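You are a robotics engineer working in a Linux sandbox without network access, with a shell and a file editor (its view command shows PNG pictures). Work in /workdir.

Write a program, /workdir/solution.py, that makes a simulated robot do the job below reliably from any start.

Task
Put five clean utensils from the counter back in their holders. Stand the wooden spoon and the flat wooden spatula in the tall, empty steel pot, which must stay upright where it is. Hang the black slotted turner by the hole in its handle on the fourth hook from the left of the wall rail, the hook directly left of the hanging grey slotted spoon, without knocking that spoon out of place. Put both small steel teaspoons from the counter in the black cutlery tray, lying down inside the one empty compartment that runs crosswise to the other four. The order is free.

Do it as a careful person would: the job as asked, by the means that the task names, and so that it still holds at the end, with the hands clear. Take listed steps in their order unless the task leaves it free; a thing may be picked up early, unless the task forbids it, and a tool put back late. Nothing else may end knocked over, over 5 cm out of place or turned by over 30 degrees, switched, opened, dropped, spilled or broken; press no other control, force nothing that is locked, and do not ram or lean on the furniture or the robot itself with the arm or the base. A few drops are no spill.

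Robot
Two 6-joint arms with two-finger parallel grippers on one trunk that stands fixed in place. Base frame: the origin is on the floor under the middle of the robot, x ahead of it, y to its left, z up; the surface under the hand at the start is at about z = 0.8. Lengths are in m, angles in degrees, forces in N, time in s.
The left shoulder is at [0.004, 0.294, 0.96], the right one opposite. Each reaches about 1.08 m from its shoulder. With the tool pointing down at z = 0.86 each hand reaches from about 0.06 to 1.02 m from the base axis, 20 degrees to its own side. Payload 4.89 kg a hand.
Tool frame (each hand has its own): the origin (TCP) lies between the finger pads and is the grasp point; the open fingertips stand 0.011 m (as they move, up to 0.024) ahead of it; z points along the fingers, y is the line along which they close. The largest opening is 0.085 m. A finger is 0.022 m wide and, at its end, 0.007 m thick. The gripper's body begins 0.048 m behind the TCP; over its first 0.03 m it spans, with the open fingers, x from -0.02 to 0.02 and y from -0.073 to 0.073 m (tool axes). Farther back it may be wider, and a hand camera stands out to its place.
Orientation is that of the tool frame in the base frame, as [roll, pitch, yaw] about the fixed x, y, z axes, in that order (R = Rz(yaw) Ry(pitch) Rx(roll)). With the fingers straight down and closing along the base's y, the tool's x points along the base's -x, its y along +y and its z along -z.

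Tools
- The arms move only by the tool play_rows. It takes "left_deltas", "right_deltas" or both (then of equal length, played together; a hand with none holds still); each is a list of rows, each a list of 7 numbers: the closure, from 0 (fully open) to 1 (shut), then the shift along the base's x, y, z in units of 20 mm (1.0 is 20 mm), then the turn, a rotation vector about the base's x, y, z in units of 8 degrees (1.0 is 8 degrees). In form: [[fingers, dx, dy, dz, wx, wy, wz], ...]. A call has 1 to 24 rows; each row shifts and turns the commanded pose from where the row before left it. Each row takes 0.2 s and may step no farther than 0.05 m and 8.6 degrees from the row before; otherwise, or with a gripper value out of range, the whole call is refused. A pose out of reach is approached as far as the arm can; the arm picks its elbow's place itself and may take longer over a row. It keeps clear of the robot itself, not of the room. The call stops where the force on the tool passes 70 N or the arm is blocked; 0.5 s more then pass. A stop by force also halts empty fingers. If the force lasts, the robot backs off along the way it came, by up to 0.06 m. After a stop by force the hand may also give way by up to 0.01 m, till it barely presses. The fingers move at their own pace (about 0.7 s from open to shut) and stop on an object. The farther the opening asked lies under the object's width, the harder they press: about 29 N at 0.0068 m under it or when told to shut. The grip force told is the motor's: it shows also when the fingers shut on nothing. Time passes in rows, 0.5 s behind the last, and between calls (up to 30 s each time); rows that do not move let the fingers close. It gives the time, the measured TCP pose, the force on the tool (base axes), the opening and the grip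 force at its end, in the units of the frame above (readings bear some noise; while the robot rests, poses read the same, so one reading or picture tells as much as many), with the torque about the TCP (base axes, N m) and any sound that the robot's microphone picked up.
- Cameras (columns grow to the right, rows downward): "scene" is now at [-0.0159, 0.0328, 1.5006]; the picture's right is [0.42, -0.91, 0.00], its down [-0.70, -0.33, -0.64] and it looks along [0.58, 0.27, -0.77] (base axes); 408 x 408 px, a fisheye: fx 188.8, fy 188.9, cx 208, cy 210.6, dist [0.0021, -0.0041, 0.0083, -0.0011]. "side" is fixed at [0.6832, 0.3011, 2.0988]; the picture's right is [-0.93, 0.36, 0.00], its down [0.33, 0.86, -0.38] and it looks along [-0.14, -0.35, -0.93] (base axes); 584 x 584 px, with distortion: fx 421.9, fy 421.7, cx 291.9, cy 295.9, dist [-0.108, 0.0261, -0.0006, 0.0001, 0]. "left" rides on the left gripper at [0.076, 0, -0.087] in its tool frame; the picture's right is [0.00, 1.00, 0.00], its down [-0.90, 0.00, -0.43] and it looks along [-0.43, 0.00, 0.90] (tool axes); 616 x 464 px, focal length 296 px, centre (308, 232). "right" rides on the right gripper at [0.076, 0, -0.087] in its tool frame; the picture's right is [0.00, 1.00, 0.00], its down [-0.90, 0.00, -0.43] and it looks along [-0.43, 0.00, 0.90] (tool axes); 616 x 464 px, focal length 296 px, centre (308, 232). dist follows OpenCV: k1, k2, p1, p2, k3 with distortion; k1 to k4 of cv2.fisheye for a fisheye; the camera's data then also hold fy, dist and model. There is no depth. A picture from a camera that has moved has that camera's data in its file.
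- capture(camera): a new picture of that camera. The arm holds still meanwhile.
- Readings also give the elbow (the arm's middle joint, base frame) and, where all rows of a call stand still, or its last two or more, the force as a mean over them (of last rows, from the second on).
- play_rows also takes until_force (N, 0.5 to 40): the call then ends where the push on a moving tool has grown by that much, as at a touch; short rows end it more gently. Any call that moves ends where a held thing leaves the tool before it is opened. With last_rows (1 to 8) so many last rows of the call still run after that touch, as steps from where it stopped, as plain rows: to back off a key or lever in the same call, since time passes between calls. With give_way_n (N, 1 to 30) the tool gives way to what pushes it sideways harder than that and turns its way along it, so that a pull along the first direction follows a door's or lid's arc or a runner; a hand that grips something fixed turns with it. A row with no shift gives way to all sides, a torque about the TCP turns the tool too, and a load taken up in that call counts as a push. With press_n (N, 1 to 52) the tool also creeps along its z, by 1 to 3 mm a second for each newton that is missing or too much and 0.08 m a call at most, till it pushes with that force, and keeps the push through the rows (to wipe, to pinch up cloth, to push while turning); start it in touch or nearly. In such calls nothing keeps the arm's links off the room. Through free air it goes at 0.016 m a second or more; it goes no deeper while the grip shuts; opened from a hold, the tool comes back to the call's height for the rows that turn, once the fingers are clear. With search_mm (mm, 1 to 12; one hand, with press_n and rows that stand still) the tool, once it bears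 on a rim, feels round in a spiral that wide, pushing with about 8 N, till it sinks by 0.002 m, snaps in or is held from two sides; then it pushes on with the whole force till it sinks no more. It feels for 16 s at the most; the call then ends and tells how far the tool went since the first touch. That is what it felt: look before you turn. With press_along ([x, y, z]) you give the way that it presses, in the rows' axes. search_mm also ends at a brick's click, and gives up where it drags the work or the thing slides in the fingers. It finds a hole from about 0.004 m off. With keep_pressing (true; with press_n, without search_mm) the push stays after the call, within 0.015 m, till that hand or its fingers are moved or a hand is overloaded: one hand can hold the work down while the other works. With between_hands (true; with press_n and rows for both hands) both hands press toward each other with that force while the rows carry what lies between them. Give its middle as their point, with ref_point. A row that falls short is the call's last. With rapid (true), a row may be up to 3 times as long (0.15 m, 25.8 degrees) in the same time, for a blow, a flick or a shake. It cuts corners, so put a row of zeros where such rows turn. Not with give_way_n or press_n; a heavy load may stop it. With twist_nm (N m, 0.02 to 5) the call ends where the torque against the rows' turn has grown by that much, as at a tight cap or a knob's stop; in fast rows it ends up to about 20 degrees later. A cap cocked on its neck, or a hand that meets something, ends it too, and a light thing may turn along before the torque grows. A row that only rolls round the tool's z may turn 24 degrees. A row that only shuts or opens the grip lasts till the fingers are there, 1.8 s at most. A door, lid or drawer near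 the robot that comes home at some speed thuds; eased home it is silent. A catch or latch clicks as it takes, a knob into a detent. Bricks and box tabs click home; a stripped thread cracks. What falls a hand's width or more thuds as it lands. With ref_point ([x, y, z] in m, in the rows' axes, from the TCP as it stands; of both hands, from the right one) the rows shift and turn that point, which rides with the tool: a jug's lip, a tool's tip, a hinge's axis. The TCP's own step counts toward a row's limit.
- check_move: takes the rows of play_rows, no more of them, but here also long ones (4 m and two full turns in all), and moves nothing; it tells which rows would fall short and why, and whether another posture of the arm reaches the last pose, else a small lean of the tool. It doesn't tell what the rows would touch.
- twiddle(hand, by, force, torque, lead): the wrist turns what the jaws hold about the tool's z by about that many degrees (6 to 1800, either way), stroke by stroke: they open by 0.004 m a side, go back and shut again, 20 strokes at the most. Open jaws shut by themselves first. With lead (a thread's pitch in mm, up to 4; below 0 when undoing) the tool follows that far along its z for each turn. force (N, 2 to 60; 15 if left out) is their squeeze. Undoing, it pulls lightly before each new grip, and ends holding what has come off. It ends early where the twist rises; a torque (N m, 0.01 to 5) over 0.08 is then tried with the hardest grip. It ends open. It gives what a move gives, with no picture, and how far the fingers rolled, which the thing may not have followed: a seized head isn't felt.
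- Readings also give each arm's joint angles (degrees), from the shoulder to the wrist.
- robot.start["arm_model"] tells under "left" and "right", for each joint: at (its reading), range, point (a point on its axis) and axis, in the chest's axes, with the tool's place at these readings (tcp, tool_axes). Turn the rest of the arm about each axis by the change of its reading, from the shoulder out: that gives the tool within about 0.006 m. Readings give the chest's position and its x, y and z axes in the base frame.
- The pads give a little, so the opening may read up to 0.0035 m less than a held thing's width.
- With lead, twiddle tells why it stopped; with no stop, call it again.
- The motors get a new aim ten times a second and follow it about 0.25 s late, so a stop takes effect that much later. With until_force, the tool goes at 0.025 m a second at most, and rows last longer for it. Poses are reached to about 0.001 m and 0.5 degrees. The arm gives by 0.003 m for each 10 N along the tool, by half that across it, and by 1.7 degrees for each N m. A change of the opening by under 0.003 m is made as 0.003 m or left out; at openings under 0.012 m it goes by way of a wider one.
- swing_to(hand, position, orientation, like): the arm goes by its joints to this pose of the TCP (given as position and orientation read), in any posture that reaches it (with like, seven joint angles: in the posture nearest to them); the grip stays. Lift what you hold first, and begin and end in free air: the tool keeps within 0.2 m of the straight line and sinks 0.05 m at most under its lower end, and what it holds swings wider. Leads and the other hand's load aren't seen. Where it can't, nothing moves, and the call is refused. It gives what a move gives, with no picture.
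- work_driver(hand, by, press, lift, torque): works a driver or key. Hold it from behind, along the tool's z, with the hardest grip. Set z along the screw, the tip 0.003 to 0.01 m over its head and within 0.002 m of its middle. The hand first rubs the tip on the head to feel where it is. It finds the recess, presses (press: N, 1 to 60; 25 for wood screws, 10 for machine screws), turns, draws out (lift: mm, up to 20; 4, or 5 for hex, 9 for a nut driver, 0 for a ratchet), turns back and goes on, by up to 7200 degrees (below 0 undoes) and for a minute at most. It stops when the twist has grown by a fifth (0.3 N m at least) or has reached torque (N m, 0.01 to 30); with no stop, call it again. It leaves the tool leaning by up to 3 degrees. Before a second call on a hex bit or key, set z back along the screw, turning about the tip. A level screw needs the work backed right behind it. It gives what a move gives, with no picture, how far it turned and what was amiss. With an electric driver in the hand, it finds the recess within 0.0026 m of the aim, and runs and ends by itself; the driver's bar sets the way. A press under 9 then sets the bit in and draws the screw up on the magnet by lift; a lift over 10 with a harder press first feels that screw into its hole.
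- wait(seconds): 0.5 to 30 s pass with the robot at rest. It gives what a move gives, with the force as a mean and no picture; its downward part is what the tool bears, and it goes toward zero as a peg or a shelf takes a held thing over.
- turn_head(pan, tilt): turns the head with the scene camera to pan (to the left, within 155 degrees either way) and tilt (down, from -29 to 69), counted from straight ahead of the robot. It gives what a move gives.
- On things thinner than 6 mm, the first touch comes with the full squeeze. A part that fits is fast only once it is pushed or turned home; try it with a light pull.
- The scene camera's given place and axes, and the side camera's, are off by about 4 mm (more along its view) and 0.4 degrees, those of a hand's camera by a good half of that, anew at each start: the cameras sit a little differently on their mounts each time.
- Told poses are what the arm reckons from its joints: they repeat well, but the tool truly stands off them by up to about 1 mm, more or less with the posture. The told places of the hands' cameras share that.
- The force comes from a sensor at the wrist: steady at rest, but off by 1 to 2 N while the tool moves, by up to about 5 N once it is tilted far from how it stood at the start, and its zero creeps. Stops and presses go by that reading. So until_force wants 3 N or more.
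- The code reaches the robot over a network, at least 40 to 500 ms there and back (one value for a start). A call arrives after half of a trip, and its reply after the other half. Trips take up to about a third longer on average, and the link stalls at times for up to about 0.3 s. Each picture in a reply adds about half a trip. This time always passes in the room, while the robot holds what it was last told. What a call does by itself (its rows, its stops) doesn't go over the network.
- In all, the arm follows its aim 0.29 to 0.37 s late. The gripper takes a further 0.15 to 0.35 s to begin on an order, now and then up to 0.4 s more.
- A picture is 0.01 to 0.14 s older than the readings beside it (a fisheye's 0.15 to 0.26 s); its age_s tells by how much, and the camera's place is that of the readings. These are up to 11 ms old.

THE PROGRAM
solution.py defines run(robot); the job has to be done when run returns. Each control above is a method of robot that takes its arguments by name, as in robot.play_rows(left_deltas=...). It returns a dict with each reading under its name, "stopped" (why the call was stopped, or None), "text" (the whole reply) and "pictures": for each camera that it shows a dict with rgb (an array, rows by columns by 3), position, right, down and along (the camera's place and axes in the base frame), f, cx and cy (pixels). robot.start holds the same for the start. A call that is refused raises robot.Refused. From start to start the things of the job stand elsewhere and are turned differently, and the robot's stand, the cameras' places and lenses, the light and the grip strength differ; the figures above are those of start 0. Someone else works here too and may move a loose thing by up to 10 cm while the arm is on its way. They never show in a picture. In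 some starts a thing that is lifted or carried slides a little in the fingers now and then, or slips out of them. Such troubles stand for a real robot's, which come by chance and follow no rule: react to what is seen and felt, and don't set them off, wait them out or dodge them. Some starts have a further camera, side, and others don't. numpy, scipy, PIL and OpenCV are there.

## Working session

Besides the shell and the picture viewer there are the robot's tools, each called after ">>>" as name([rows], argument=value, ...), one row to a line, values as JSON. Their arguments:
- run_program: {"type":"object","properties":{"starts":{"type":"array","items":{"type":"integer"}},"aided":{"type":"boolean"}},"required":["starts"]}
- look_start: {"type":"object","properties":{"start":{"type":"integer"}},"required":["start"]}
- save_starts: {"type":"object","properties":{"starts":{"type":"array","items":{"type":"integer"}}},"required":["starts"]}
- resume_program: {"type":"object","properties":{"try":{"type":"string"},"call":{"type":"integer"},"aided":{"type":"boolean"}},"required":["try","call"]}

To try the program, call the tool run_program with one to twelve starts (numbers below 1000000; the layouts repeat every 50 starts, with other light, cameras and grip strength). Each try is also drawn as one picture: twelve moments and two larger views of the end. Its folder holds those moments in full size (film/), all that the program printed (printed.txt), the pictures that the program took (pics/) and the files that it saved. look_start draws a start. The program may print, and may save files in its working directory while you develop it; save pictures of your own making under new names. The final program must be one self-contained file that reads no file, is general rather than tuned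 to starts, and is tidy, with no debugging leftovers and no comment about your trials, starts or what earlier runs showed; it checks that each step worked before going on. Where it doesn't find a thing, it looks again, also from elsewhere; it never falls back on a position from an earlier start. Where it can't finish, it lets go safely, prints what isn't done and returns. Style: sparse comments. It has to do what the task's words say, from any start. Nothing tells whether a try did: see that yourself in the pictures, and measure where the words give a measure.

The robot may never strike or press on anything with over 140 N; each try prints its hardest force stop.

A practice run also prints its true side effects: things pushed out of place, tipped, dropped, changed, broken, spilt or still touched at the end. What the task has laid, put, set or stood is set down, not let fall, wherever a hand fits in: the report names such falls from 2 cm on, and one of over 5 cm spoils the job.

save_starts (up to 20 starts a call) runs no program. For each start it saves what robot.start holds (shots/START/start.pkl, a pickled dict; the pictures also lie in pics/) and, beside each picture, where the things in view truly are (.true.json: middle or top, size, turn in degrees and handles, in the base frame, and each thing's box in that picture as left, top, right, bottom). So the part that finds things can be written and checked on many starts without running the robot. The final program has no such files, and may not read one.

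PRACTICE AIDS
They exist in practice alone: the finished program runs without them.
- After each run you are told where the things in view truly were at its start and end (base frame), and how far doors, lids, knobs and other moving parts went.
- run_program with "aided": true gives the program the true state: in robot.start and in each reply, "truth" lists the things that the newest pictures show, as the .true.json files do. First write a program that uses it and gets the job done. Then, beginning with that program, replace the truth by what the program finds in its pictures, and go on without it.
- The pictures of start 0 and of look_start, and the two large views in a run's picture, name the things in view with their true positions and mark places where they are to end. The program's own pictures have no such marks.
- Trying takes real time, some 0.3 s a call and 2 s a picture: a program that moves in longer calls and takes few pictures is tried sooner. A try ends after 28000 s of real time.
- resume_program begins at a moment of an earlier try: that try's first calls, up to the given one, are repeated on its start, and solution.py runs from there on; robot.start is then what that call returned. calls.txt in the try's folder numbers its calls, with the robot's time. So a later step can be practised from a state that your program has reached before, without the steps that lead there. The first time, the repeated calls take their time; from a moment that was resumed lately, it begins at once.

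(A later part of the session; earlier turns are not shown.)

>>> run_program(starts=[40,41,42,43,44,45,46,47,48,49])

```text
start 40: the program ran to its end; ended at 386 s after 182 calls; force stops 0; side effects: none; picture: runs/029_start40/film.png
truly, at the start (base frame, m): wooden spoon middle [0.32, 0.17, 0.808], turned -90.0 degrees; oil pot top [0.454, 0.323, 0.804], turned -45.0 degrees; wooden spatula middle [0.24, 0.17, 0.806], turned -90.0 degrees; turner middle [0.54, 0.04, 0.81], turned -180.0 degrees; fourth utensil rail hook top [0.887, -0.007, 1.405], turned -90.0 degrees; teaspoon middle [0.584, 0.115, 0.807], turned 0.0 degrees; cutlery tray top [0.39, -0.042, 0.804], turned 0.0 degrees; teaspoon middle [0.601, -0.13, 0.807], turned -76.0 degrees; slotted spoon middle [0.888, -0.1, 1.247], turned 173.0 degrees; soup spoon middle [0.505, -0.243, 0.813], turned -96.0 degrees; spoon middle [0.436, -0.243, 0.813], turned -96.0 degrees; sponge middle [0.488, -0.395, 0.816]; soup spoon middle [0.479, -0.183, 0.813], turned 84.0 degrees; cutlery tray middle [0.39, -0.18, 0.825], turned 0.0 degrees; spoon middle [0.412, -0.183, 0.813], turned 84.0 degrees
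truly, at the end (base frame, m): wooden spoon middle [0.491, 0.333, 0.931], turned -165.0 degrees; oil pot top [0.454, 0.323, 0.804], turned -45.0 degrees; wooden spatula middle [0.503, 0.317, 0.914], turned 174.0 degrees; turner middle [0.889, -0.006, 1.246], turned 15.0 degrees; fourth utensil rail hook top [0.887, -0.007, 1.405], turned -90.0 degrees; teaspoon middle [0.428, -0.044, 0.811], turned 5.0 degrees; cutlery tray top [0.39, -0.042, 0.804], turned 0.0 degrees; teaspoon middle [0.354, -0.041, 0.811], turned -176.0 degrees; slotted spoon middle [0.888, -0.1, 1.247], turned 173.0 degrees; right burner knob middle [0.511, 0.607, 0.858], turned to -0.0 degrees (shut 0.0, open 170.0); pan support middle [0.632, 0.561, 0.912], turned -94.0 degrees; middle burner knob middle [0.517, 0.77, 0.858], turned to -0.0 degrees (shut 0.0, open 170.0); fried thigh middle [0.615, 0.789, 0.938], turned -90.0 degrees; fried drumstick middle [0.565, 0.838, 0.936], turned -90.0 degrees; sponge middle [0.488, -0.395, 0.816]; steel pot for used oil middle [0.454, 0.323, 0.858], turned -45.0 degrees
truly, parts that move: right burner knob turns from 0 (shut) to 170 (open) degrees: -0 at the start, -0 to -0 on the way, -0 at the end; middle burner knob turns from 0 (shut) to 170 (open) degrees: -0 at the start, -0 to -0 on the way, -0 at the end; kitchen scale tare button slides from 0 (shut) to 2 (open) mm: -0 at the start, -0 to -0 on the way, -0 at the end; second socket switch turns from -7 (shut) to 7 (open) degrees: 7 at the start, 7 to 7 on the way, 7 at the end; socket switch turns from -7 (shut) to 7 (open) degrees: -7 at the start, -7 to -7 on the way, -7 at the end; top right unit drawer slides from 0 (shut) to 595 (open) mm: 0 at the start, 0 to 0 on the way, 0 at the end
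Done: the turner on its hook
Done: both teaspoons in the tray
Done: the wooden spoon and spatula in the pot

start 41: the program ran to its end; ended at 544 s after 217 calls; force stops 0; side effects: none; picture: runs/029_start41/film.png
truly, at the start (base frame, m): wooden spoon middle [0.32, 0.17, 0.808], turned -90.0 degrees; oil pot top [0.504, 0.231, 0.804], turned 175.0 degrees; wooden spatula middle [0.24, 0.17, 0.806], turned -90.0 degrees; turner middle [0.54, 0.04, 0.81], turned -180.0 degrees; fourth utensil rail hook top [0.887, -0.007, 1.405], turned -90.0 degrees; teaspoon middle [0.639, 0.241, 0.807], turned -90.0 degrees; cutlery tray top [0.39, -0.042, 0.804], turned 0.0 degrees; teaspoon middle [0.62, -0.188, 0.807], turned 81.0 degrees; slotted spoon middle [0.888, -0.1, 1.247], turned 173.0 degrees; soup spoon middle [0.505, -0.243, 0.813], turned -96.0 degrees; spoon middle [0.436, -0.243, 0.813], turned -96.0 degrees; sponge middle [0.488, -0.395, 0.816]; soup spoon middle [0.479, -0.183, 0.813], turned 84.0 degrees; cutlery tray middle [0.39, -0.18, 0.825], turned 0.0 degrees; spoon middle [0.412, -0.183, 0.813], turned 84.0 degrees
truly, at the end (base frame, m): wooden spoon middle [0.541, 0.231, 0.932], turned -176.0 degrees; oil pot top [0.503, 0.231, 0.804], turned 175.0 degrees; wooden spatula middle [0.549, 0.216, 0.914], turned 165.0 degrees; turner middle [0.889, -0.007, 1.246], turned 7.0 degrees; fourth utensil rail hook top [0.887, -0.007, 1.405], turned -90.0 degrees; teaspoon middle [0.429, -0.04, 0.811], turned 9.0 degrees; cutlery tray top [0.39, -0.042, 0.804], turned 0.0 degrees; teaspoon middle [0.354, -0.041, 0.811], turned -175.0 degrees; slotted spoon middle [0.888, -0.1, 1.247], turned 173.0 degrees; right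 burner knob middle [0.511, 0.607, 0.858], turned to -0.0 degrees (shut 0.0, open 170.0); pan support middle [0.632, 0.561, 0.912], turned -94.0 degrees; middle burner knob middle [0.517, 0.77, 0.858], turned to -0.0 degrees (shut 0.0, open 170.0); sponge middle [0.488, -0.395, 0.816]; mesh colander middle [0.609, 0.848, 0.945], turned -90.0 degrees
truly, parts that move: right burner knob turns from 0 (shut) to 170 (open) degrees: -0 at the start, -0 to -0 on the way, -0 at the end; middle burner knob turns from 0 (shut) to 170 (open) degrees: -0 at the start, -0 to -0 on the way, -0 at the end; kitchen scale tare button slides from 0 (shut) to 2 (open) mm: -0 at the start, -0 to -0 on the way, -0 at the end; second socket switch turns from -7 (shut) to 7 (open) degrees: 7 at the start, 7 to 7 on the way, 7 at the end; socket switch turns from -7 (shut) to 7 (open) degrees: -7 at the start, -7 to -7 on the way, -7 at the end; top right unit drawer slides from 0 (shut) to 595 (open) mm: 0 at the start, 0 to 0 on the way, 0 at the end
Done: the turner on its hook
Setback: the grip failed at the teaspoon
Done: both teaspoons in the tray
Done: the wooden spoon and spatula in the pot

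start 42: the program ran to its end; ended at 429 s after 188 calls; force stops 0; side effects: none; picture: runs/029_start42/film.png
truly, at the start (base frame, m): wooden spoon middle [0.363, 0.189, 0.808], turned -87.0 degrees; oil pot top [0.55, 0.214, 0.804], turned -49.0 degrees; wooden spatula middle [0.29, 0.12, 0.806], turned -90.0 degrees; turner middle [0.59, -0.01, 0.81], turned -180.0 degrees; fourth utensil rail hook top [0.937, -0.057, 1.405], turned -90.0 degrees; teaspoon middle [0.706, 0.121, 0.807], turned -89.0 degrees; cutlery tray top [0.44, -0.092, 0.804], turned 0.0 degrees; teaspoon middle [0.654, -0.226, 0.807], turned -108.0 degrees; slotted spoon middle [0.938, -0.15, 1.247], turned 173.0 degrees
truly, at the end (base frame, m): wooden spoon middle [0.587, 0.218, 0.932], turned -175.0 degrees; oil pot top [0.548, 0.215, 0.804], turned -49.0 degrees; wooden spatula middle [0.595, 0.201, 0.914], turned 165.0 degrees; turner middle [0.939, -0.057, 1.246], turned -11.0 degrees; fourth utensil rail hook top [0.937, -0.057, 1.405], turned -90.0 degrees; teaspoon middle [0.479, -0.095, 0.811], turned -170.0 degrees; cutlery tray top [0.44, -0.092, 0.804], turned 0.0 degrees; teaspoon middle [0.403, -0.092, 0.811], turned -174.0 degrees; slotted spoon middle [0.938, -0.15, 1.247], turned 173.0 degrees; right burner knob middle [0.561, 0.557, 0.858], turned to -0.0 degrees (shut 0.0, open 170.0); middle burner knob middle [0.567, 0.72, 0.858], turned to -0.0 degrees (shut 0.0, open 170.0); pan support middle [0.682, 0.511, 0.912], turned -94.0 degrees; sponge middle [0.538, -0.445, 0.816]; fried thigh middle [0.665, 0.739, 0.938], turned -90.0 degrees; mesh colander middle [0.659, 0.798, 0.945], turned -90.0 degrees; spoon middle [0.486, -0.293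, 0.813], turned -96.0 degrees
truly, parts that move: right burner knob turns from 0 (shut) to 170 (open) degrees: -0 at the start, -0 to -0 on the way, -0 at the end; middle burner knob turns from 0 (shut) to 170 (open) degrees: -0 at the start, -0 to -0 on the way, -0 at the end; socket switch turns from -7 (shut) to 7 (open) degrees: -7 at the start, -7 to -7 on the way, -7 at the end; second socket switch turns from -7 (shut) to 7 (open) degrees: 7 at the start, 7 to 7 on the way, 7 at the end; top right unit drawer slides from 0 (shut) to 595 (open) mm: 0 at the start, 0 to 0 on the way, 0 at the end; kitchen scale tare button slides from 0 (shut) to 2 (open) mm: -0 at the start, -0 to -0 on the way, -0 at the end
Done: the turner on its hook
Done: both teaspoons in the tray
Done: the wooden spoon and spatula in the pot

start 43: the program ran to its end; ended at 505 s after 215 calls; force stops 0; side effects: none; picture: runs/029_start43/film.png
truly, at the start (base frame, m): wooden spoon middle [0.32, 0.12, 0.808], turned -90.0 degrees; oil pot top [0.489, 0.27, 0.804], turned 155.0 degrees; wooden spatula middle [0.24, 0.12, 0.806], turned -90.0 degrees; turner middle [0.54, -0.01, 0.81], turned -180.0 degrees; fourth utensil rail hook top [0.887, -0.057, 1.405], turned -90.0 degrees; teaspoon middle [0.52, 0.104, 0.807], turned 179.0 degrees; cutlery tray top [0.39, -0.092, 0.804], turned 0.0 degrees; teaspoon middle [0.613, -0.16, 0.807], turned 93.0 degrees; slotted spoon middle [0.888, -0.15, 1.247], turned 173.0 degrees; soup spoon middle [0.505, -0.293, 0.813], turned -96.0 degrees; soup spoon middle [0.479, -0.233, 0.813], turned 84.0 degrees; spoon middle [0.436, -0.293, 0.813], turned -96.0 degrees; cutlery tray middle [0.39, -0.23, 0.825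], turned 0.0 degrees; spoon middle [0.412, -0.233, 0.813], turned 84.0 degrees; fork middle [0.369, -0.263, 0.815], turned 89.0 degrees; sponge middle [0.488, -0.445, 0.816]
truly, at the end (base frame, m): wooden spoon middle [0.526, 0.276, 0.932], turned -171.0 degrees; oil pot top [0.487, 0.271, 0.804], turned 156.0 degrees; wooden spatula middle [0.535, 0.26, 0.914], turned 169.0 degrees; turner middle [0.89, -0.057, 1.246], turned 10.0 degrees; fourth utensil rail hook top [0.887, -0.057, 1.405], turned -90.0 degrees; teaspoon middle [0.431, -0.089, 0.811], turned -178.0 degrees; cutlery tray top [0.39, -0.092, 0.804], turned 0.0 degrees; teaspoon middle [0.351, -0.084, 0.811], turned -166.0 degrees; slotted spoon middle [0.888, -0.15, 1.247], turned 173.0 degrees; right burner knob middle [0.511, 0.557, 0.858], turned to -0.0 degrees (shut 0.0, open 170.0); middle burner knob middle [0.517, 0.72, 0.858], turned to -0.0 degrees (shut 0.0, open 170.0); pan support middle [0.632, 0.511, 0.912], turned -94.0 degrees; fried thigh middle [0.615, 0.739, 0.938], turned -90.0 degrees; fried drumstick middle [0.565, 0.788, 0.936], turned -90.0 degrees; sponge middle [0.488, -0.445, 0.816]; mesh colander middle [0.609, 0.798, 0.945], turned -90.0 degrees
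truly, parts that move: right burner knob turns from 0 (shut) to 170 (open) degrees: -0 at the start, -0 to -0 on the way, -0 at the end; middle burner knob turns from 0 (shut) to 170 (open) degrees: -0 at the start, -0 to -0 on the way, -0 at the end; socket switch turns from -7 (shut) to 7 (open) degrees: -7 at the start, -7 to -7 on the way, -7 at the end; second socket switch turns from -7 (shut) to 7 (open) degrees: 7 at the start, 7 to 7 on the way, 7 at the end; kitchen scale tare button slides from 0 (shut) to 2 (open) mm: -0 at the start, -0 to -0 on the way, -0 at the end; top right unit drawer slides from 0 (shut) to 595 (open) mm: 0 at the start, 0 to 0 on the way, 0 at the end
Done: the turner on its hook
Setback: the teaspoon slipped out
Done: both teaspoons in the tray
Done: the wooden spoon and spatula in the pot

start 44: the program ran to its end; ended at 1306 s after 479 calls; force stops 0; side effects: none; picture: runs/029_start44/film.png
truly, at the start (base frame, m): wooden spoon middle [0.37, 0.12, 0.808], turned -90.0 degrees; oil pot top [0.616, 0.244, 0.804], turned -130.0 degrees; wooden spatula middle [0.29, 0.12, 0.806], turned -90.0 degrees; turner middle [0.59, -0.01, 0.81], turned -180.0 degrees; fourth utensil rail hook top [0.937, -0.057, 1.405], turned -90.0 degrees; teaspoon middle [0.55, 0.08, 0.807], turned -180.0 degrees; cutlery tray top [0.44, -0.092, 0.804], turned 0.0 degrees; teaspoon middle [0.68, -0.18, 0.807], turned -90.0 degrees; slotted spoon middle [0.938, -0.15, 1.247], turned 173.0 degrees
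truly, at the end (base frame, m): wooden spoon middle [0.654, 0.247, 0.933], turned -170.0 degrees; oil pot top [0.616, 0.244, 0.804], turned -130.0 degrees; wooden spatula middle [0.664, 0.231, 0.914], turned 170.0 degrees; turner middle [0.939, -0.057, 1.246], turned -5.0 degrees; fourth utensil rail hook top [0.937, -0.057, 1.405], turned -90.0 degrees; teaspoon middle [0.561, -0.04, 0.808], turned -30.0 degrees; cutlery tray top [0.44, -0.092, 0.804], turned 0.0 degrees; teaspoon middle [0.403, -0.093, 0.811], turned -175.0 degrees; slotted spoon middle [0.938, -0.15, 1.247], turned 173.0 degrees; right burner knob middle [0.561, 0.557, 0.858], turned to -0.0 degrees (shut 0.0, open 170.0); middle burner knob middle [0.567, 0.72, 0.858], turned to -0.0 degrees (shut 0.0, open 170.0); fried drumstick middle [0.615, 0.788, 0.936], turned -90.0 degrees; pan support middle [0.682, 0.511, 0.912], turned -94.0 degrees; sponge middle [0.538, -0.445, 0.816]; fried thigh middle [0.665, 0.739, 0.938], turned -90.0 degrees; mesh colander middle [0.659, 0.798, 0.945], turned -90.0 degrees
truly, parts that move: right burner knob turns from 0 (shut) to 170 (open) degrees: -0 at the start, -0 to -0 on the way, -0 at the end; middle burner knob turns from 0 (shut) to 170 (open) degrees: -0 at the start, -0 to -0 on the way, -0 at the end; top right unit drawer slides from 0 (shut) to 595 (open) mm: 0 at the start, 0 to 0 on the way, 0 at the end; socket switch turns from -7 (shut) to 7 (open) degrees: -7 at the start, -7 to -7 on the way, -7 at the end; second socket switch turns from -7 (shut) to 7 (open) degrees: 7 at the start, 7 to 7 on the way, 7 at the end; kitchen scale tare button slides from 0 (shut) to 2 (open) mm: -0 at the start, -0 to -0 on the way, -0 at the end
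Done: the turner on its hook
Setback: the grip failed at the teaspoon
Setback: the teaspoon had to be drawn clear first
Setback: the teaspoon is not where it was
Setback: the teaspoon is not where it was
Setback: the teaspoon had to be drawn clear first
Setback: the teaspoon had to be drawn clear first
Setback: the teaspoon slipped out
Setback: the teaspoon had to be drawn clear first
Setback: the teaspoon had to be drawn clear first
Not done: both teaspoons in the tray
Done: the wooden spoon and spatula in the pot

start 45: the program ran to its end; ended at 741 s after 302 calls; force stops 0; side effects: none; picture: runs/029_start45/film.png
truly, at the start (base frame, m): wooden spoon middle [0.318, 0.209, 0.808], turned 94.0 degrees; oil pot top [0.557, 0.248, 0.804], turned 105.0 degrees; wooden spatula middle [0.24, 0.17, 0.806], turned -90.0 degrees; turner middle [0.54, 0.04, 0.81], turned -180.0 degrees; fourth utensil rail hook top [0.887, -0.007, 1.405], turned -90.0 degrees; teaspoon middle [0.466, 0.137, 0.807], turned 1.0 degrees; cutlery tray top [0.39, -0.042, 0.804], turned 0.0 degrees; teaspoon middle [0.608, -0.249, 0.807], turned 58.0 degrees; slotted spoon middle [0.888, -0.1, 1.247], turned 173.0 degrees; soup spoon middle [0.505, -0.243, 0.813], turned -96.0 degrees; spoon middle [0.436, -0.243, 0.813], turned -96.0 degrees; sponge middle [0.488, -0.395, 0.816]; soup spoon middle [0.479, -0.183, 0.813], turned 84.0 degrees; cutlery tray middle [0.39, -0.18, 0.825], turned 0.0 degrees; spoon middle [0.412, -0.183, 0.813], turned 84.0 degrees
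truly, at the end (base frame, m): wooden spoon middle [0.594, 0.256, 0.93], turned -171.0 degrees; oil pot top [0.556, 0.249, 0.804], turned 105.0 degrees; wooden spatula middle [0.604, 0.238, 0.914], turned 169.0 degrees; turner middle [0.89, -0.007, 1.246], turned 15.0 degrees; fourth utensil rail hook top [0.887, -0.007, 1.405], turned -90.0 degrees; teaspoon middle [0.429, -0.044, 0.812], turned -171.0 degrees; cutlery tray top [0.39, -0.042, 0.804], turned 0.0 degrees; teaspoon middle [0.352, -0.042, 0.811], turned -177.0 degrees; slotted spoon middle [0.888, -0.1, 1.247], turned 173.0 degrees; right burner knob middle [0.511, 0.607, 0.858], turned to -0.0 degrees (shut 0.0, open 170.0); pan support middle [0.632, 0.561, 0.912], turned -94.0 degrees; middle burner knob middle [0.517, 0.77, 0.858], turned to -0.0 degrees (shut 0.0, open 170.0); fried thigh middle [0.615, 0.789, 0.938], turned -90.0 degrees; fried drumstick middle [0.565, 0.838, 0.936], turned -90.0 degrees; sponge middle [0.488, -0.395, 0.816]; mesh colander middle [0.609, 0.848, 0.945], turned -90.0 degrees
truly, parts that move: right burner knob turns from 0 (shut) to 170 (open) degrees: -0 at the start, -0 to -0 on the way, -0 at the end; middle burner knob turns from 0 (shut) to 170 (open) degrees: -0 at the start, -0 to -0 on the way, -0 at the end; kitchen scale tare button slides from 0 (shut) to 2 (open) mm: -0 at the start, -0 to -0 on the way, -0 at the end; second socket switch turns from -7 (shut) to 7 (open) degrees: 7 at the start, 7 to 7 on the way, 7 at the end; socket switch turns from -7 (shut) to 7 (open) degrees: -7 at the start, -7 to -7 on the way, -7 at the end; top right unit drawer slides from 0 (shut) to 595 (open) mm: 0 at the start, 0 to 0 on the way, 0 at the end; second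 right unit drawer slides from 0 (shut) to 595 (open) mm: 0 at the start, 0 to 0 on the way, 0 at the end
Setback: the turner is not where it was
Setback: the turner slipped out
Done: the turner on its hook
Setback: the teaspoon slipped out
Done: both teaspoons in the tray
Done: the wooden spoon and spatula in the pot

start 46: the program ran to its end; ended at 479 s after 218 calls; force stops 0; side effects: none; picture: runs/029_start46/film.png
truly, at the start (base frame, m): wooden spoon middle [0.32, 0.12, 0.808], turned -90.0 degrees; oil pot top [0.567, 0.265, 0.804], turned -14.0 degrees; wooden spatula middle [0.24, 0.12, 0.806], turned -90.0 degrees; turner middle [0.54, -0.01, 0.81], turned 180.0 degrees; fourth utensil rail hook top [0.887, -0.057, 1.405], turned -90.0 degrees; teaspoon middle [0.476, 0.093, 0.807], turned 29.0 degrees; cutlery tray top [0.39, -0.092, 0.804], turned 0.0 degrees; teaspoon middle [0.608, -0.293, 0.807], turned 86.0 degrees; slotted spoon middle [0.888, -0.15, 1.247], turned 173.0 degrees
truly, at the end (base frame, m): wooden spoon middle [0.605, 0.267, 0.933], turned -170.0 degrees; oil pot top [0.566, 0.264, 0.804], turned -15.0 degrees; wooden spatula middle [0.614, 0.253, 0.914], turned 170.0 degrees; turner middle [0.89, -0.057, 1.246], turned -6.0 degrees; fourth utensil rail hook top [0.887, -0.057, 1.405], turned -90.0 degrees; teaspoon middle [0.353, -0.092, 0.811], turned -175.0 degrees; cutlery tray top [0.39, -0.092, 0.804], turned 0.0 degrees; teaspoon middle [0.435, -0.095, 0.811], turned -171.0 degrees; slotted spoon middle [0.888, -0.15, 1.247], turned 173.0 degrees; right burner knob middle [0.511, 0.557, 0.858], turned to -0.0 degrees (shut 0.0, open 170.0); middle burner knob middle [0.517, 0.72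, 0.858], turned to -0.0 degrees (shut 0.0, open 170.0); pan support middle [0.632, 0.511, 0.912], turned -94.0 degrees; fried thigh middle [0.616, 0.739, 0.938], turned -90.0 degrees; fried drumstick middle [0.565, 0.788, 0.936], turned -90.0 degrees; sponge middle [0.488, -0.445, 0.816]; mesh colander middle [0.609, 0.798, 0.945], turned -90.0 degrees
truly, parts that move: right burner knob turns from 0 (shut) to 170 (open) degrees: -0 at the start, -0 to -0 on the way, -0 at the end; middle burner knob turns from 0 (shut) to 170 (open) degrees: -0 at the start, -0 to -0 on the way, -0 at the end; socket switch turns from -7 (shut) to 7 (open) degrees: -7 at the start, -7 to -7 on the way, -7 at the end; second socket switch turns from -7 (shut) to 7 (open) degrees: 7 at the start, 7 to 7 on the way, 7 at the end; kitchen scale tare button slides from 0 (shut) to 2 (open) mm: -0 at the start, -0 to -0 on the way, -0 at the end; top right unit drawer slides from 0 (shut) to 595 (open) mm: 0 at the start, 0 to 0 on the way, 0 at the end; second right unit drawer slides from 0 (shut) to 595 (open) mm: 0 at the start, 0 to 0 on the way, 0 at the end
Setback: a finger came down on something at the turner
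Done: the turner on its hook
Done: both teaspoons in the tray
Done: the wooden spoon and spatula in the pot

start 47: the program ran to its end; ended at 480 s after 216 calls; force stops 0; side effects: none; picture: runs/029_start47/film.png
truly, at the start (base frame, m): wooden spoon middle [0.32, 0.12, 0.808], turned -90.0 degrees; oil pot top [0.459, 0.248, 0.804], turned -112.0 degrees; wooden spatula middle [0.24, 0.12, 0.806], turned -90.0 degrees; turner middle [0.54, -0.01, 0.81], turned -180.0 degrees; fourth utensil rail hook top [0.887, -0.057, 1.405], turned -90.0 degrees; teaspoon middle [0.621, 0.227, 0.807], turned -113.0 degrees; cutlery tray top [0.39, -0.092, 0.804], turned 0.0 degrees; teaspoon middle [0.585, -0.133, 0.807], turned 102.0 degrees; slotted spoon middle [0.888, -0.15, 1.247], turned 173.0 degrees; soup spoon middle [0.505, -0.293, 0.813], turned -96.0 degrees; soup spoon middle [0.479, -0.233, 0.813], turned 84.0 degrees; spoon middle [0.436, -0.293, 0.813], turned -96.0 degrees; cutlery tray middle [0.39, -0.23, 0.825], turned 0.0 degrees; spoon middle [0.412, -0.233, 0.813], turned 84.0 degrees; fork middle [0.369, -0.263, 0.815], turned 89.0 degrees; sponge middle [0.488, -0.445, 0.816]
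truly, at the end (base frame, m): wooden spoon middle [0.496, 0.246, 0.933], turned -176.0 degrees; oil pot top [0.456, 0.247, 0.804], turned -114.0 degrees; wooden spatula middle [0.503, 0.232, 0.914], turned 164.0 degrees; turner middle [0.889, -0.057, 1.246], turned -5.0 degrees; fourth utensil rail hook top [0.887, -0.057, 1.405], turned -90.0 degrees; teaspoon middle [0.429, -0.096, 0.811], turned -170.0 degrees; cutlery tray top [0.39, -0.092, 0.804], turned 0.0 degrees; teaspoon middle [0.351, -0.094, 0.811], turned -174.0 degrees; slotted spoon middle [0.888, -0.15, 1.247], turned 173.0 degrees; right burner knob middle [0.511, 0.557, 0.858], turned to -0.0 degrees (shut 0.0, open 170.0); middle burner knob middle [0.517, 0.72, 0.858], turned to -0.0 degrees (shut 0.0, open 170.0); pan support middle [0.632, 0.511, 0.912], turned -94.0 degrees; fried thigh middle [0.615, 0.739, 0.938], turned -90.0 degrees; fried drumstick middle [0.565, 0.788, 0.936], turned -90.0 degrees; sponge middle [0.488, -0.445, 0.816]; mesh colander middle [0.609, 0.798, 0.945], turned -90.0 degrees
truly, parts that move: right burner knob turns from 0 (shut) to 170 (open) degrees: -0 at the start, -0 to -0 on the way, -0 at the end; middle burner knob turns from 0 (shut) to 170 (open) degrees: -0 at the start, -0 to -0 on the way, -0 at the end; socket switch turns from -7 (shut) to 7 (open) degrees: -7 at the start, -7 to -7 on the way, -7 at the end; kitchen scale tare button slides from 0 (shut) to 2 (open) mm: -0 at the start, -0 to -0 on the way, -0 at the end; top right unit drawer slides from 0 (shut) to 595 (open) mm: 0 at the start, 0 to 0 on the way, 0 at the end
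Done: the turner on its hook
Setback: a finger came down on something at the teaspoon
Done: both teaspoons in the tray
Done: the wooden spoon and spatula in the pot

start 48: the program ran to its end; ended at 431 s after 182 calls; force stops 0; side effects: none; picture: runs/029_start48/film.png
truly, at the start (base frame, m): wooden spoon middle [0.358, 0.146, 0.808], turned 83.0 degrees; oil pot top [0.613, 0.222, 0.804], turned 0.0 degrees; wooden spatula middle [0.241, 0.111, 0.806], turned -86.0 degrees; turner middle [0.54, -0.06, 0.81], turned 180.0 degrees; fourth utensil rail hook top [0.887, -0.107, 1.405], turned -90.0 degrees; teaspoon middle [0.528, 0.023, 0.807], turned -11.0 degrees; cutlery tray top [0.39, -0.142, 0.804], turned 0.0 degrees; teaspoon middle [0.606, -0.26, 0.807], turned 75.0 degrees; slotted spoon middle [0.888, -0.2, 1.247], turned 173.0 degrees; pan support middle [0.632, 0.461, 0.912], turned -94.0 degrees; steel pot for used oil middle [0.613, 0.222, 0.858], turned 0.0 degrees; right burner knob middle [0.511, 0.507, 0.858], turned to -0.0 degrees (shut 0.0, open 170.0)
truly, at the end (base frame, m): wooden spoon middle [0.65, 0.222, 0.933], turned -172.0 degrees; oil pot top [0.611, 0.221, 0.804], turned -1.0 degrees; wooden spatula middle [0.658, 0.208, 0.914], turned 168.0 degrees; turner middle [0.889, -0.107, 1.246], turned -6.0 degrees; fourth utensil rail hook top [0.887, -0.107, 1.405], turned -90.0 degrees; teaspoon middle [0.426, -0.142, 0.811], turned 5.0 degrees; cutlery tray top [0.39, -0.142, 0.804], turned 0.0 degrees; teaspoon middle [0.352, -0.139, 0.811], turned -174.0 degrees; slotted spoon middle [0.888, -0.2, 1.247], turned 173.0 degrees; right burner knob middle [0.511, 0.507, 0.858], turned to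 -0.0 degrees (shut 0.0, open 170.0); fried drumstick middle [0.565, 0.738, 0.936], turned -90.0 degrees; middle burner knob middle [0.517, 0.67, 0.858], turned to -0.0 degrees (shut 0.0, open 170.0); fried thigh middle [0.616, 0.689, 0.938], turned -90.0 degrees; mesh colander middle [0.609, 0.748, 0.945], turned -90.0 degrees; sponge middle [0.488, -0.495, 0.816]; pan support middle [0.632, 0.461, 0.912], turned -94.0 degrees
truly, parts that move: right burner knob turns from 0 (shut) to 170 (open) degrees: -0 at the start, -0 to -0 on the way, -0 at the end; middle burner knob turns from 0 (shut) to 170 (open) degrees: -0 at the start, -0 to -0 on the way, -0 at the end; socket switch turns from -7 (shut) to 7 (open) degrees: -7 at the start, -7 to -7 on the way, -7 at the end; second socket switch turns from -7 (shut) to 7 (open) degrees: 7 at the start, 7 to 7 on the way, 7 at the end; top right unit drawer slides from 0 (shut) to 595 (open) mm: 0 at the start, 0 to 0 on the way, 0 at the end; kitchen scale tare button slides from 0 (shut) to 2 (open) mm: -0 at the start, -0 to -0 on the way, -0 at the end
Done: the turner on its hook
Done: both teaspoons in the tray
Done: the wooden spoon and spatula in the pot

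start 49: the program ran to its end; ended at 413 s after 181 calls; force stops 0; side effects: none; picture: runs/029_start49/film.png
truly, at the start (base frame, m): wooden spoon middle [0.32, 0.12, 0.808], turned -90.0 degrees; oil pot top [0.518, 0.241, 0.804], turned -149.0 degrees; wooden spatula middle [0.24, 0.12, 0.806], turned -90.0 degrees; turner middle [0.54, -0.01, 0.81], turned 180.0 degrees; fourth utensil rail hook top [0.887, -0.057, 1.405], turned -90.0 degrees; teaspoon middle [0.519, 0.109, 0.807], turned -8.0 degrees; cutlery tray top [0.39, -0.092, 0.804], turned 0.0 degrees; teaspoon middle [0.615, -0.145, 0.807], turned 115.0 degrees; slotted spoon middle [0.888, -0.15, 1.247], turned 173.0 degrees
truly, at the end (base frame, m): wooden spoon middle [0.555, 0.244, 0.931], turned -173.0 degrees; oil pot top [0.517, 0.241, 0.804], turned -149.0 degrees; wooden spatula middle [0.565, 0.229, 0.914], turned 167.0 degrees; turner middle [0.889, -0.057, 1.246], turned -8.0 degrees; fourth utensil rail hook top [0.887, -0.057, 1.405], turned -90.0 degrees; teaspoon middle [0.43, -0.092, 0.811], turned 5.0 degrees; cutlery tray top [0.39, -0.092, 0.804], turned 0.0 degrees; teaspoon middle [0.353, -0.093, 0.811], turned -173.0 degrees; slotted spoon middle [0.888, -0.15, 1.247], turned 173.0 degrees; right burner knob middle [0.511, 0.557, 0.858], turned to -0.0 degrees (shut 0.0, open 170.0); pan support middle [0.632, 0.511, 0.912], turned -94.0 degrees; sponge middle [0.488, -0.445, 0.816]; mesh colander middle [0.609, 0.798, 0.945], turned -90.0 degrees; fried thigh middle [0.594, 0.855, 0.943], turned -90.0 degrees; spoon middle [0.435, -0.293, 0.813], turned -96.0 degrees; soup spoon middle [0.505, -0.293, 0.813], turned -96.0 degrees
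truly, parts that move: right burner knob turns from 0 (shut) to 170 (open) degrees: -0 at the start, -0 to -0 on the way, -0 at the end; middle burner knob turns from 0 (shut) to 170 (open) degrees: -0 at the start, -0 to -0 on the way, -0 at the end; second socket switch turns from -7 (shut) to 7 (open) degrees: 7 at the start, 7 to 7 on the way, 7 at the end; kitchen scale tare button slides from 0 (shut) to 2 (open) mm: -0 at the start, -0 to -0 on the way, -0 at the end; top right unit drawer slides from 0 (shut) to 595 (open) mm: 0 at the start, 0 to 0 on the way, 0 at the end
Done: the turner on its hook
Done: both teaspoons in the tray
Done: the wooden spoon and spatula in the pot
```

```bash
cd /workdir; cp solution.py dev/solution_v29.py
ls runs/029_start44 | head; ls runs/029_start44/pics | wc -l; sed -n '1,3p;120,128p' runs/029_start44/calls.txt | cut -c1-200
```

```text
calls.txt
film
film.png
pics
printed.txt
solution.py
284
1 3.7 s play_rows
2 7.9 s play_rows
3 11.9 s play_rows
120 284.5 s play_rows
121 286.7 s play_rows
122 288.4 s play_rows
123 290.2 s play_rows
124 292.8 s play_rows
125 298.7 s play_rows
126 300.3 s play_rows
127 300.7 s capture
128 303.2 s play_rows
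```

View /workdir/runs/029_start44/film.png

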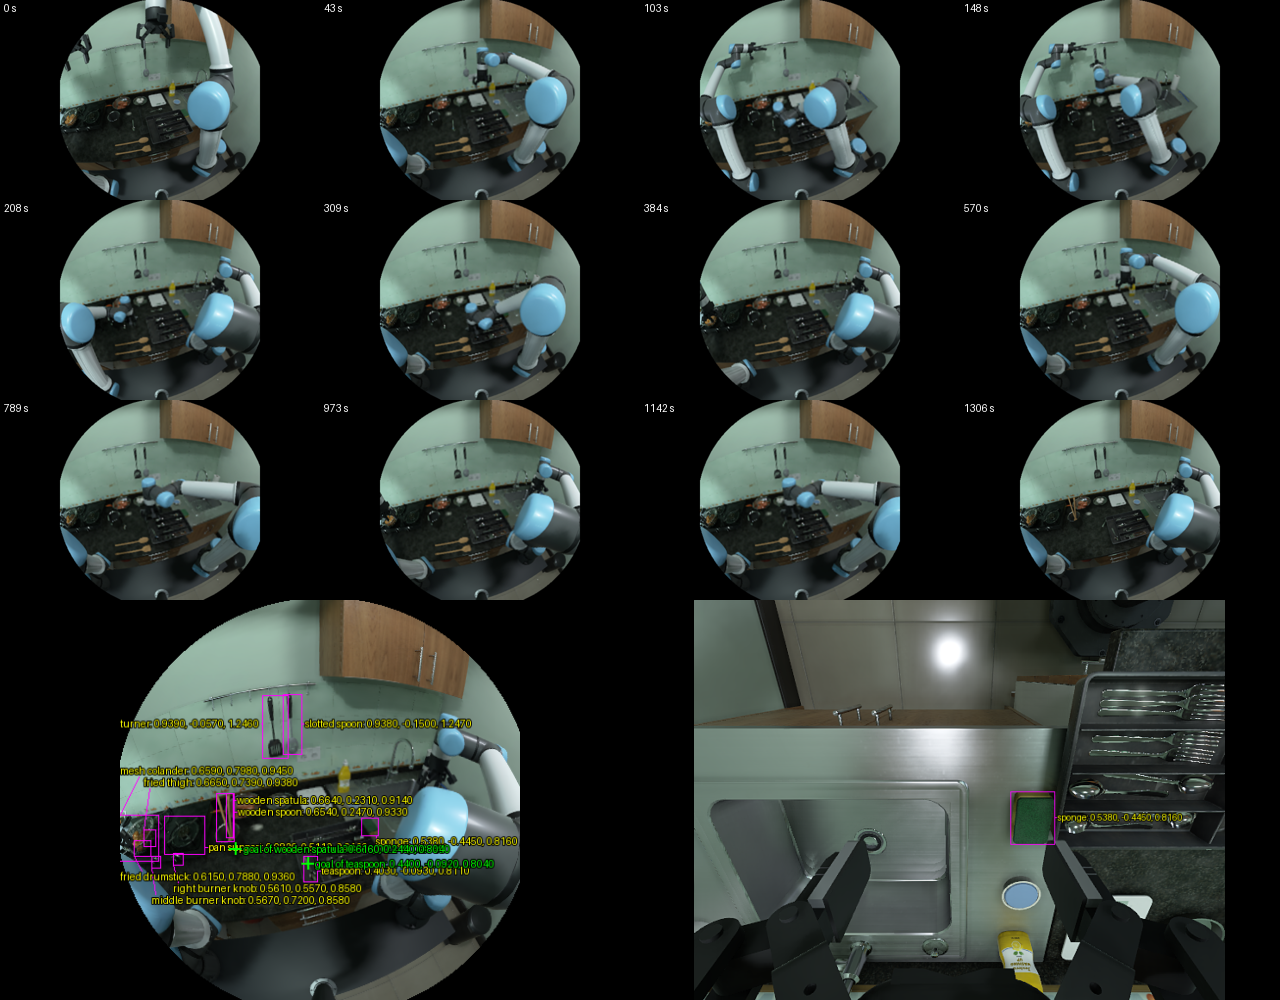

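```bash
cd /workdir; md5sum solution.py dev/solution_v29.py; wc -l solution.py src/*; cat dev/build.sh; ls runs | tail -15
```

```text
58aaf4c4e65beaadc1ad2f8642ee6f04  solution.py
58aaf4c4e65beaadc1ad2f8642ee6f04  dev/solution_v29.py
   1080 solution.py
     88 src/a_core.py
    138 src/b_arm.py
    144 src/c_shapes.py
    193 src/d_view.py
     74 src/e_grasp.py
    443 src/f_job.py
      0 src/old
     74 src/x_dbg.py
     29 src/x_drop.py
     22 src/x_hold.py
     27 src/x_slip.py
      8 src/x_two.py
   2320 total
#!/bin/sh
cd /workdir/src; if [ "$1" = dev ]; then cat [a-f]_*.py x_dbg.py $2 > ../solution.py; else cat [a-f]_*.py > ../solution.py; fi
python3 -c "exec(open('/workdir/solution.py').read())" && wc -l ../solution.py
028_start215
028_start216
028_start217
028_start220
028_start223
029_start40
029_start41
029_start42
029_start43
029_start44
029_start45
029_start46
029_start47
029_start48
029_start49wc: src/old: Is a directory
```

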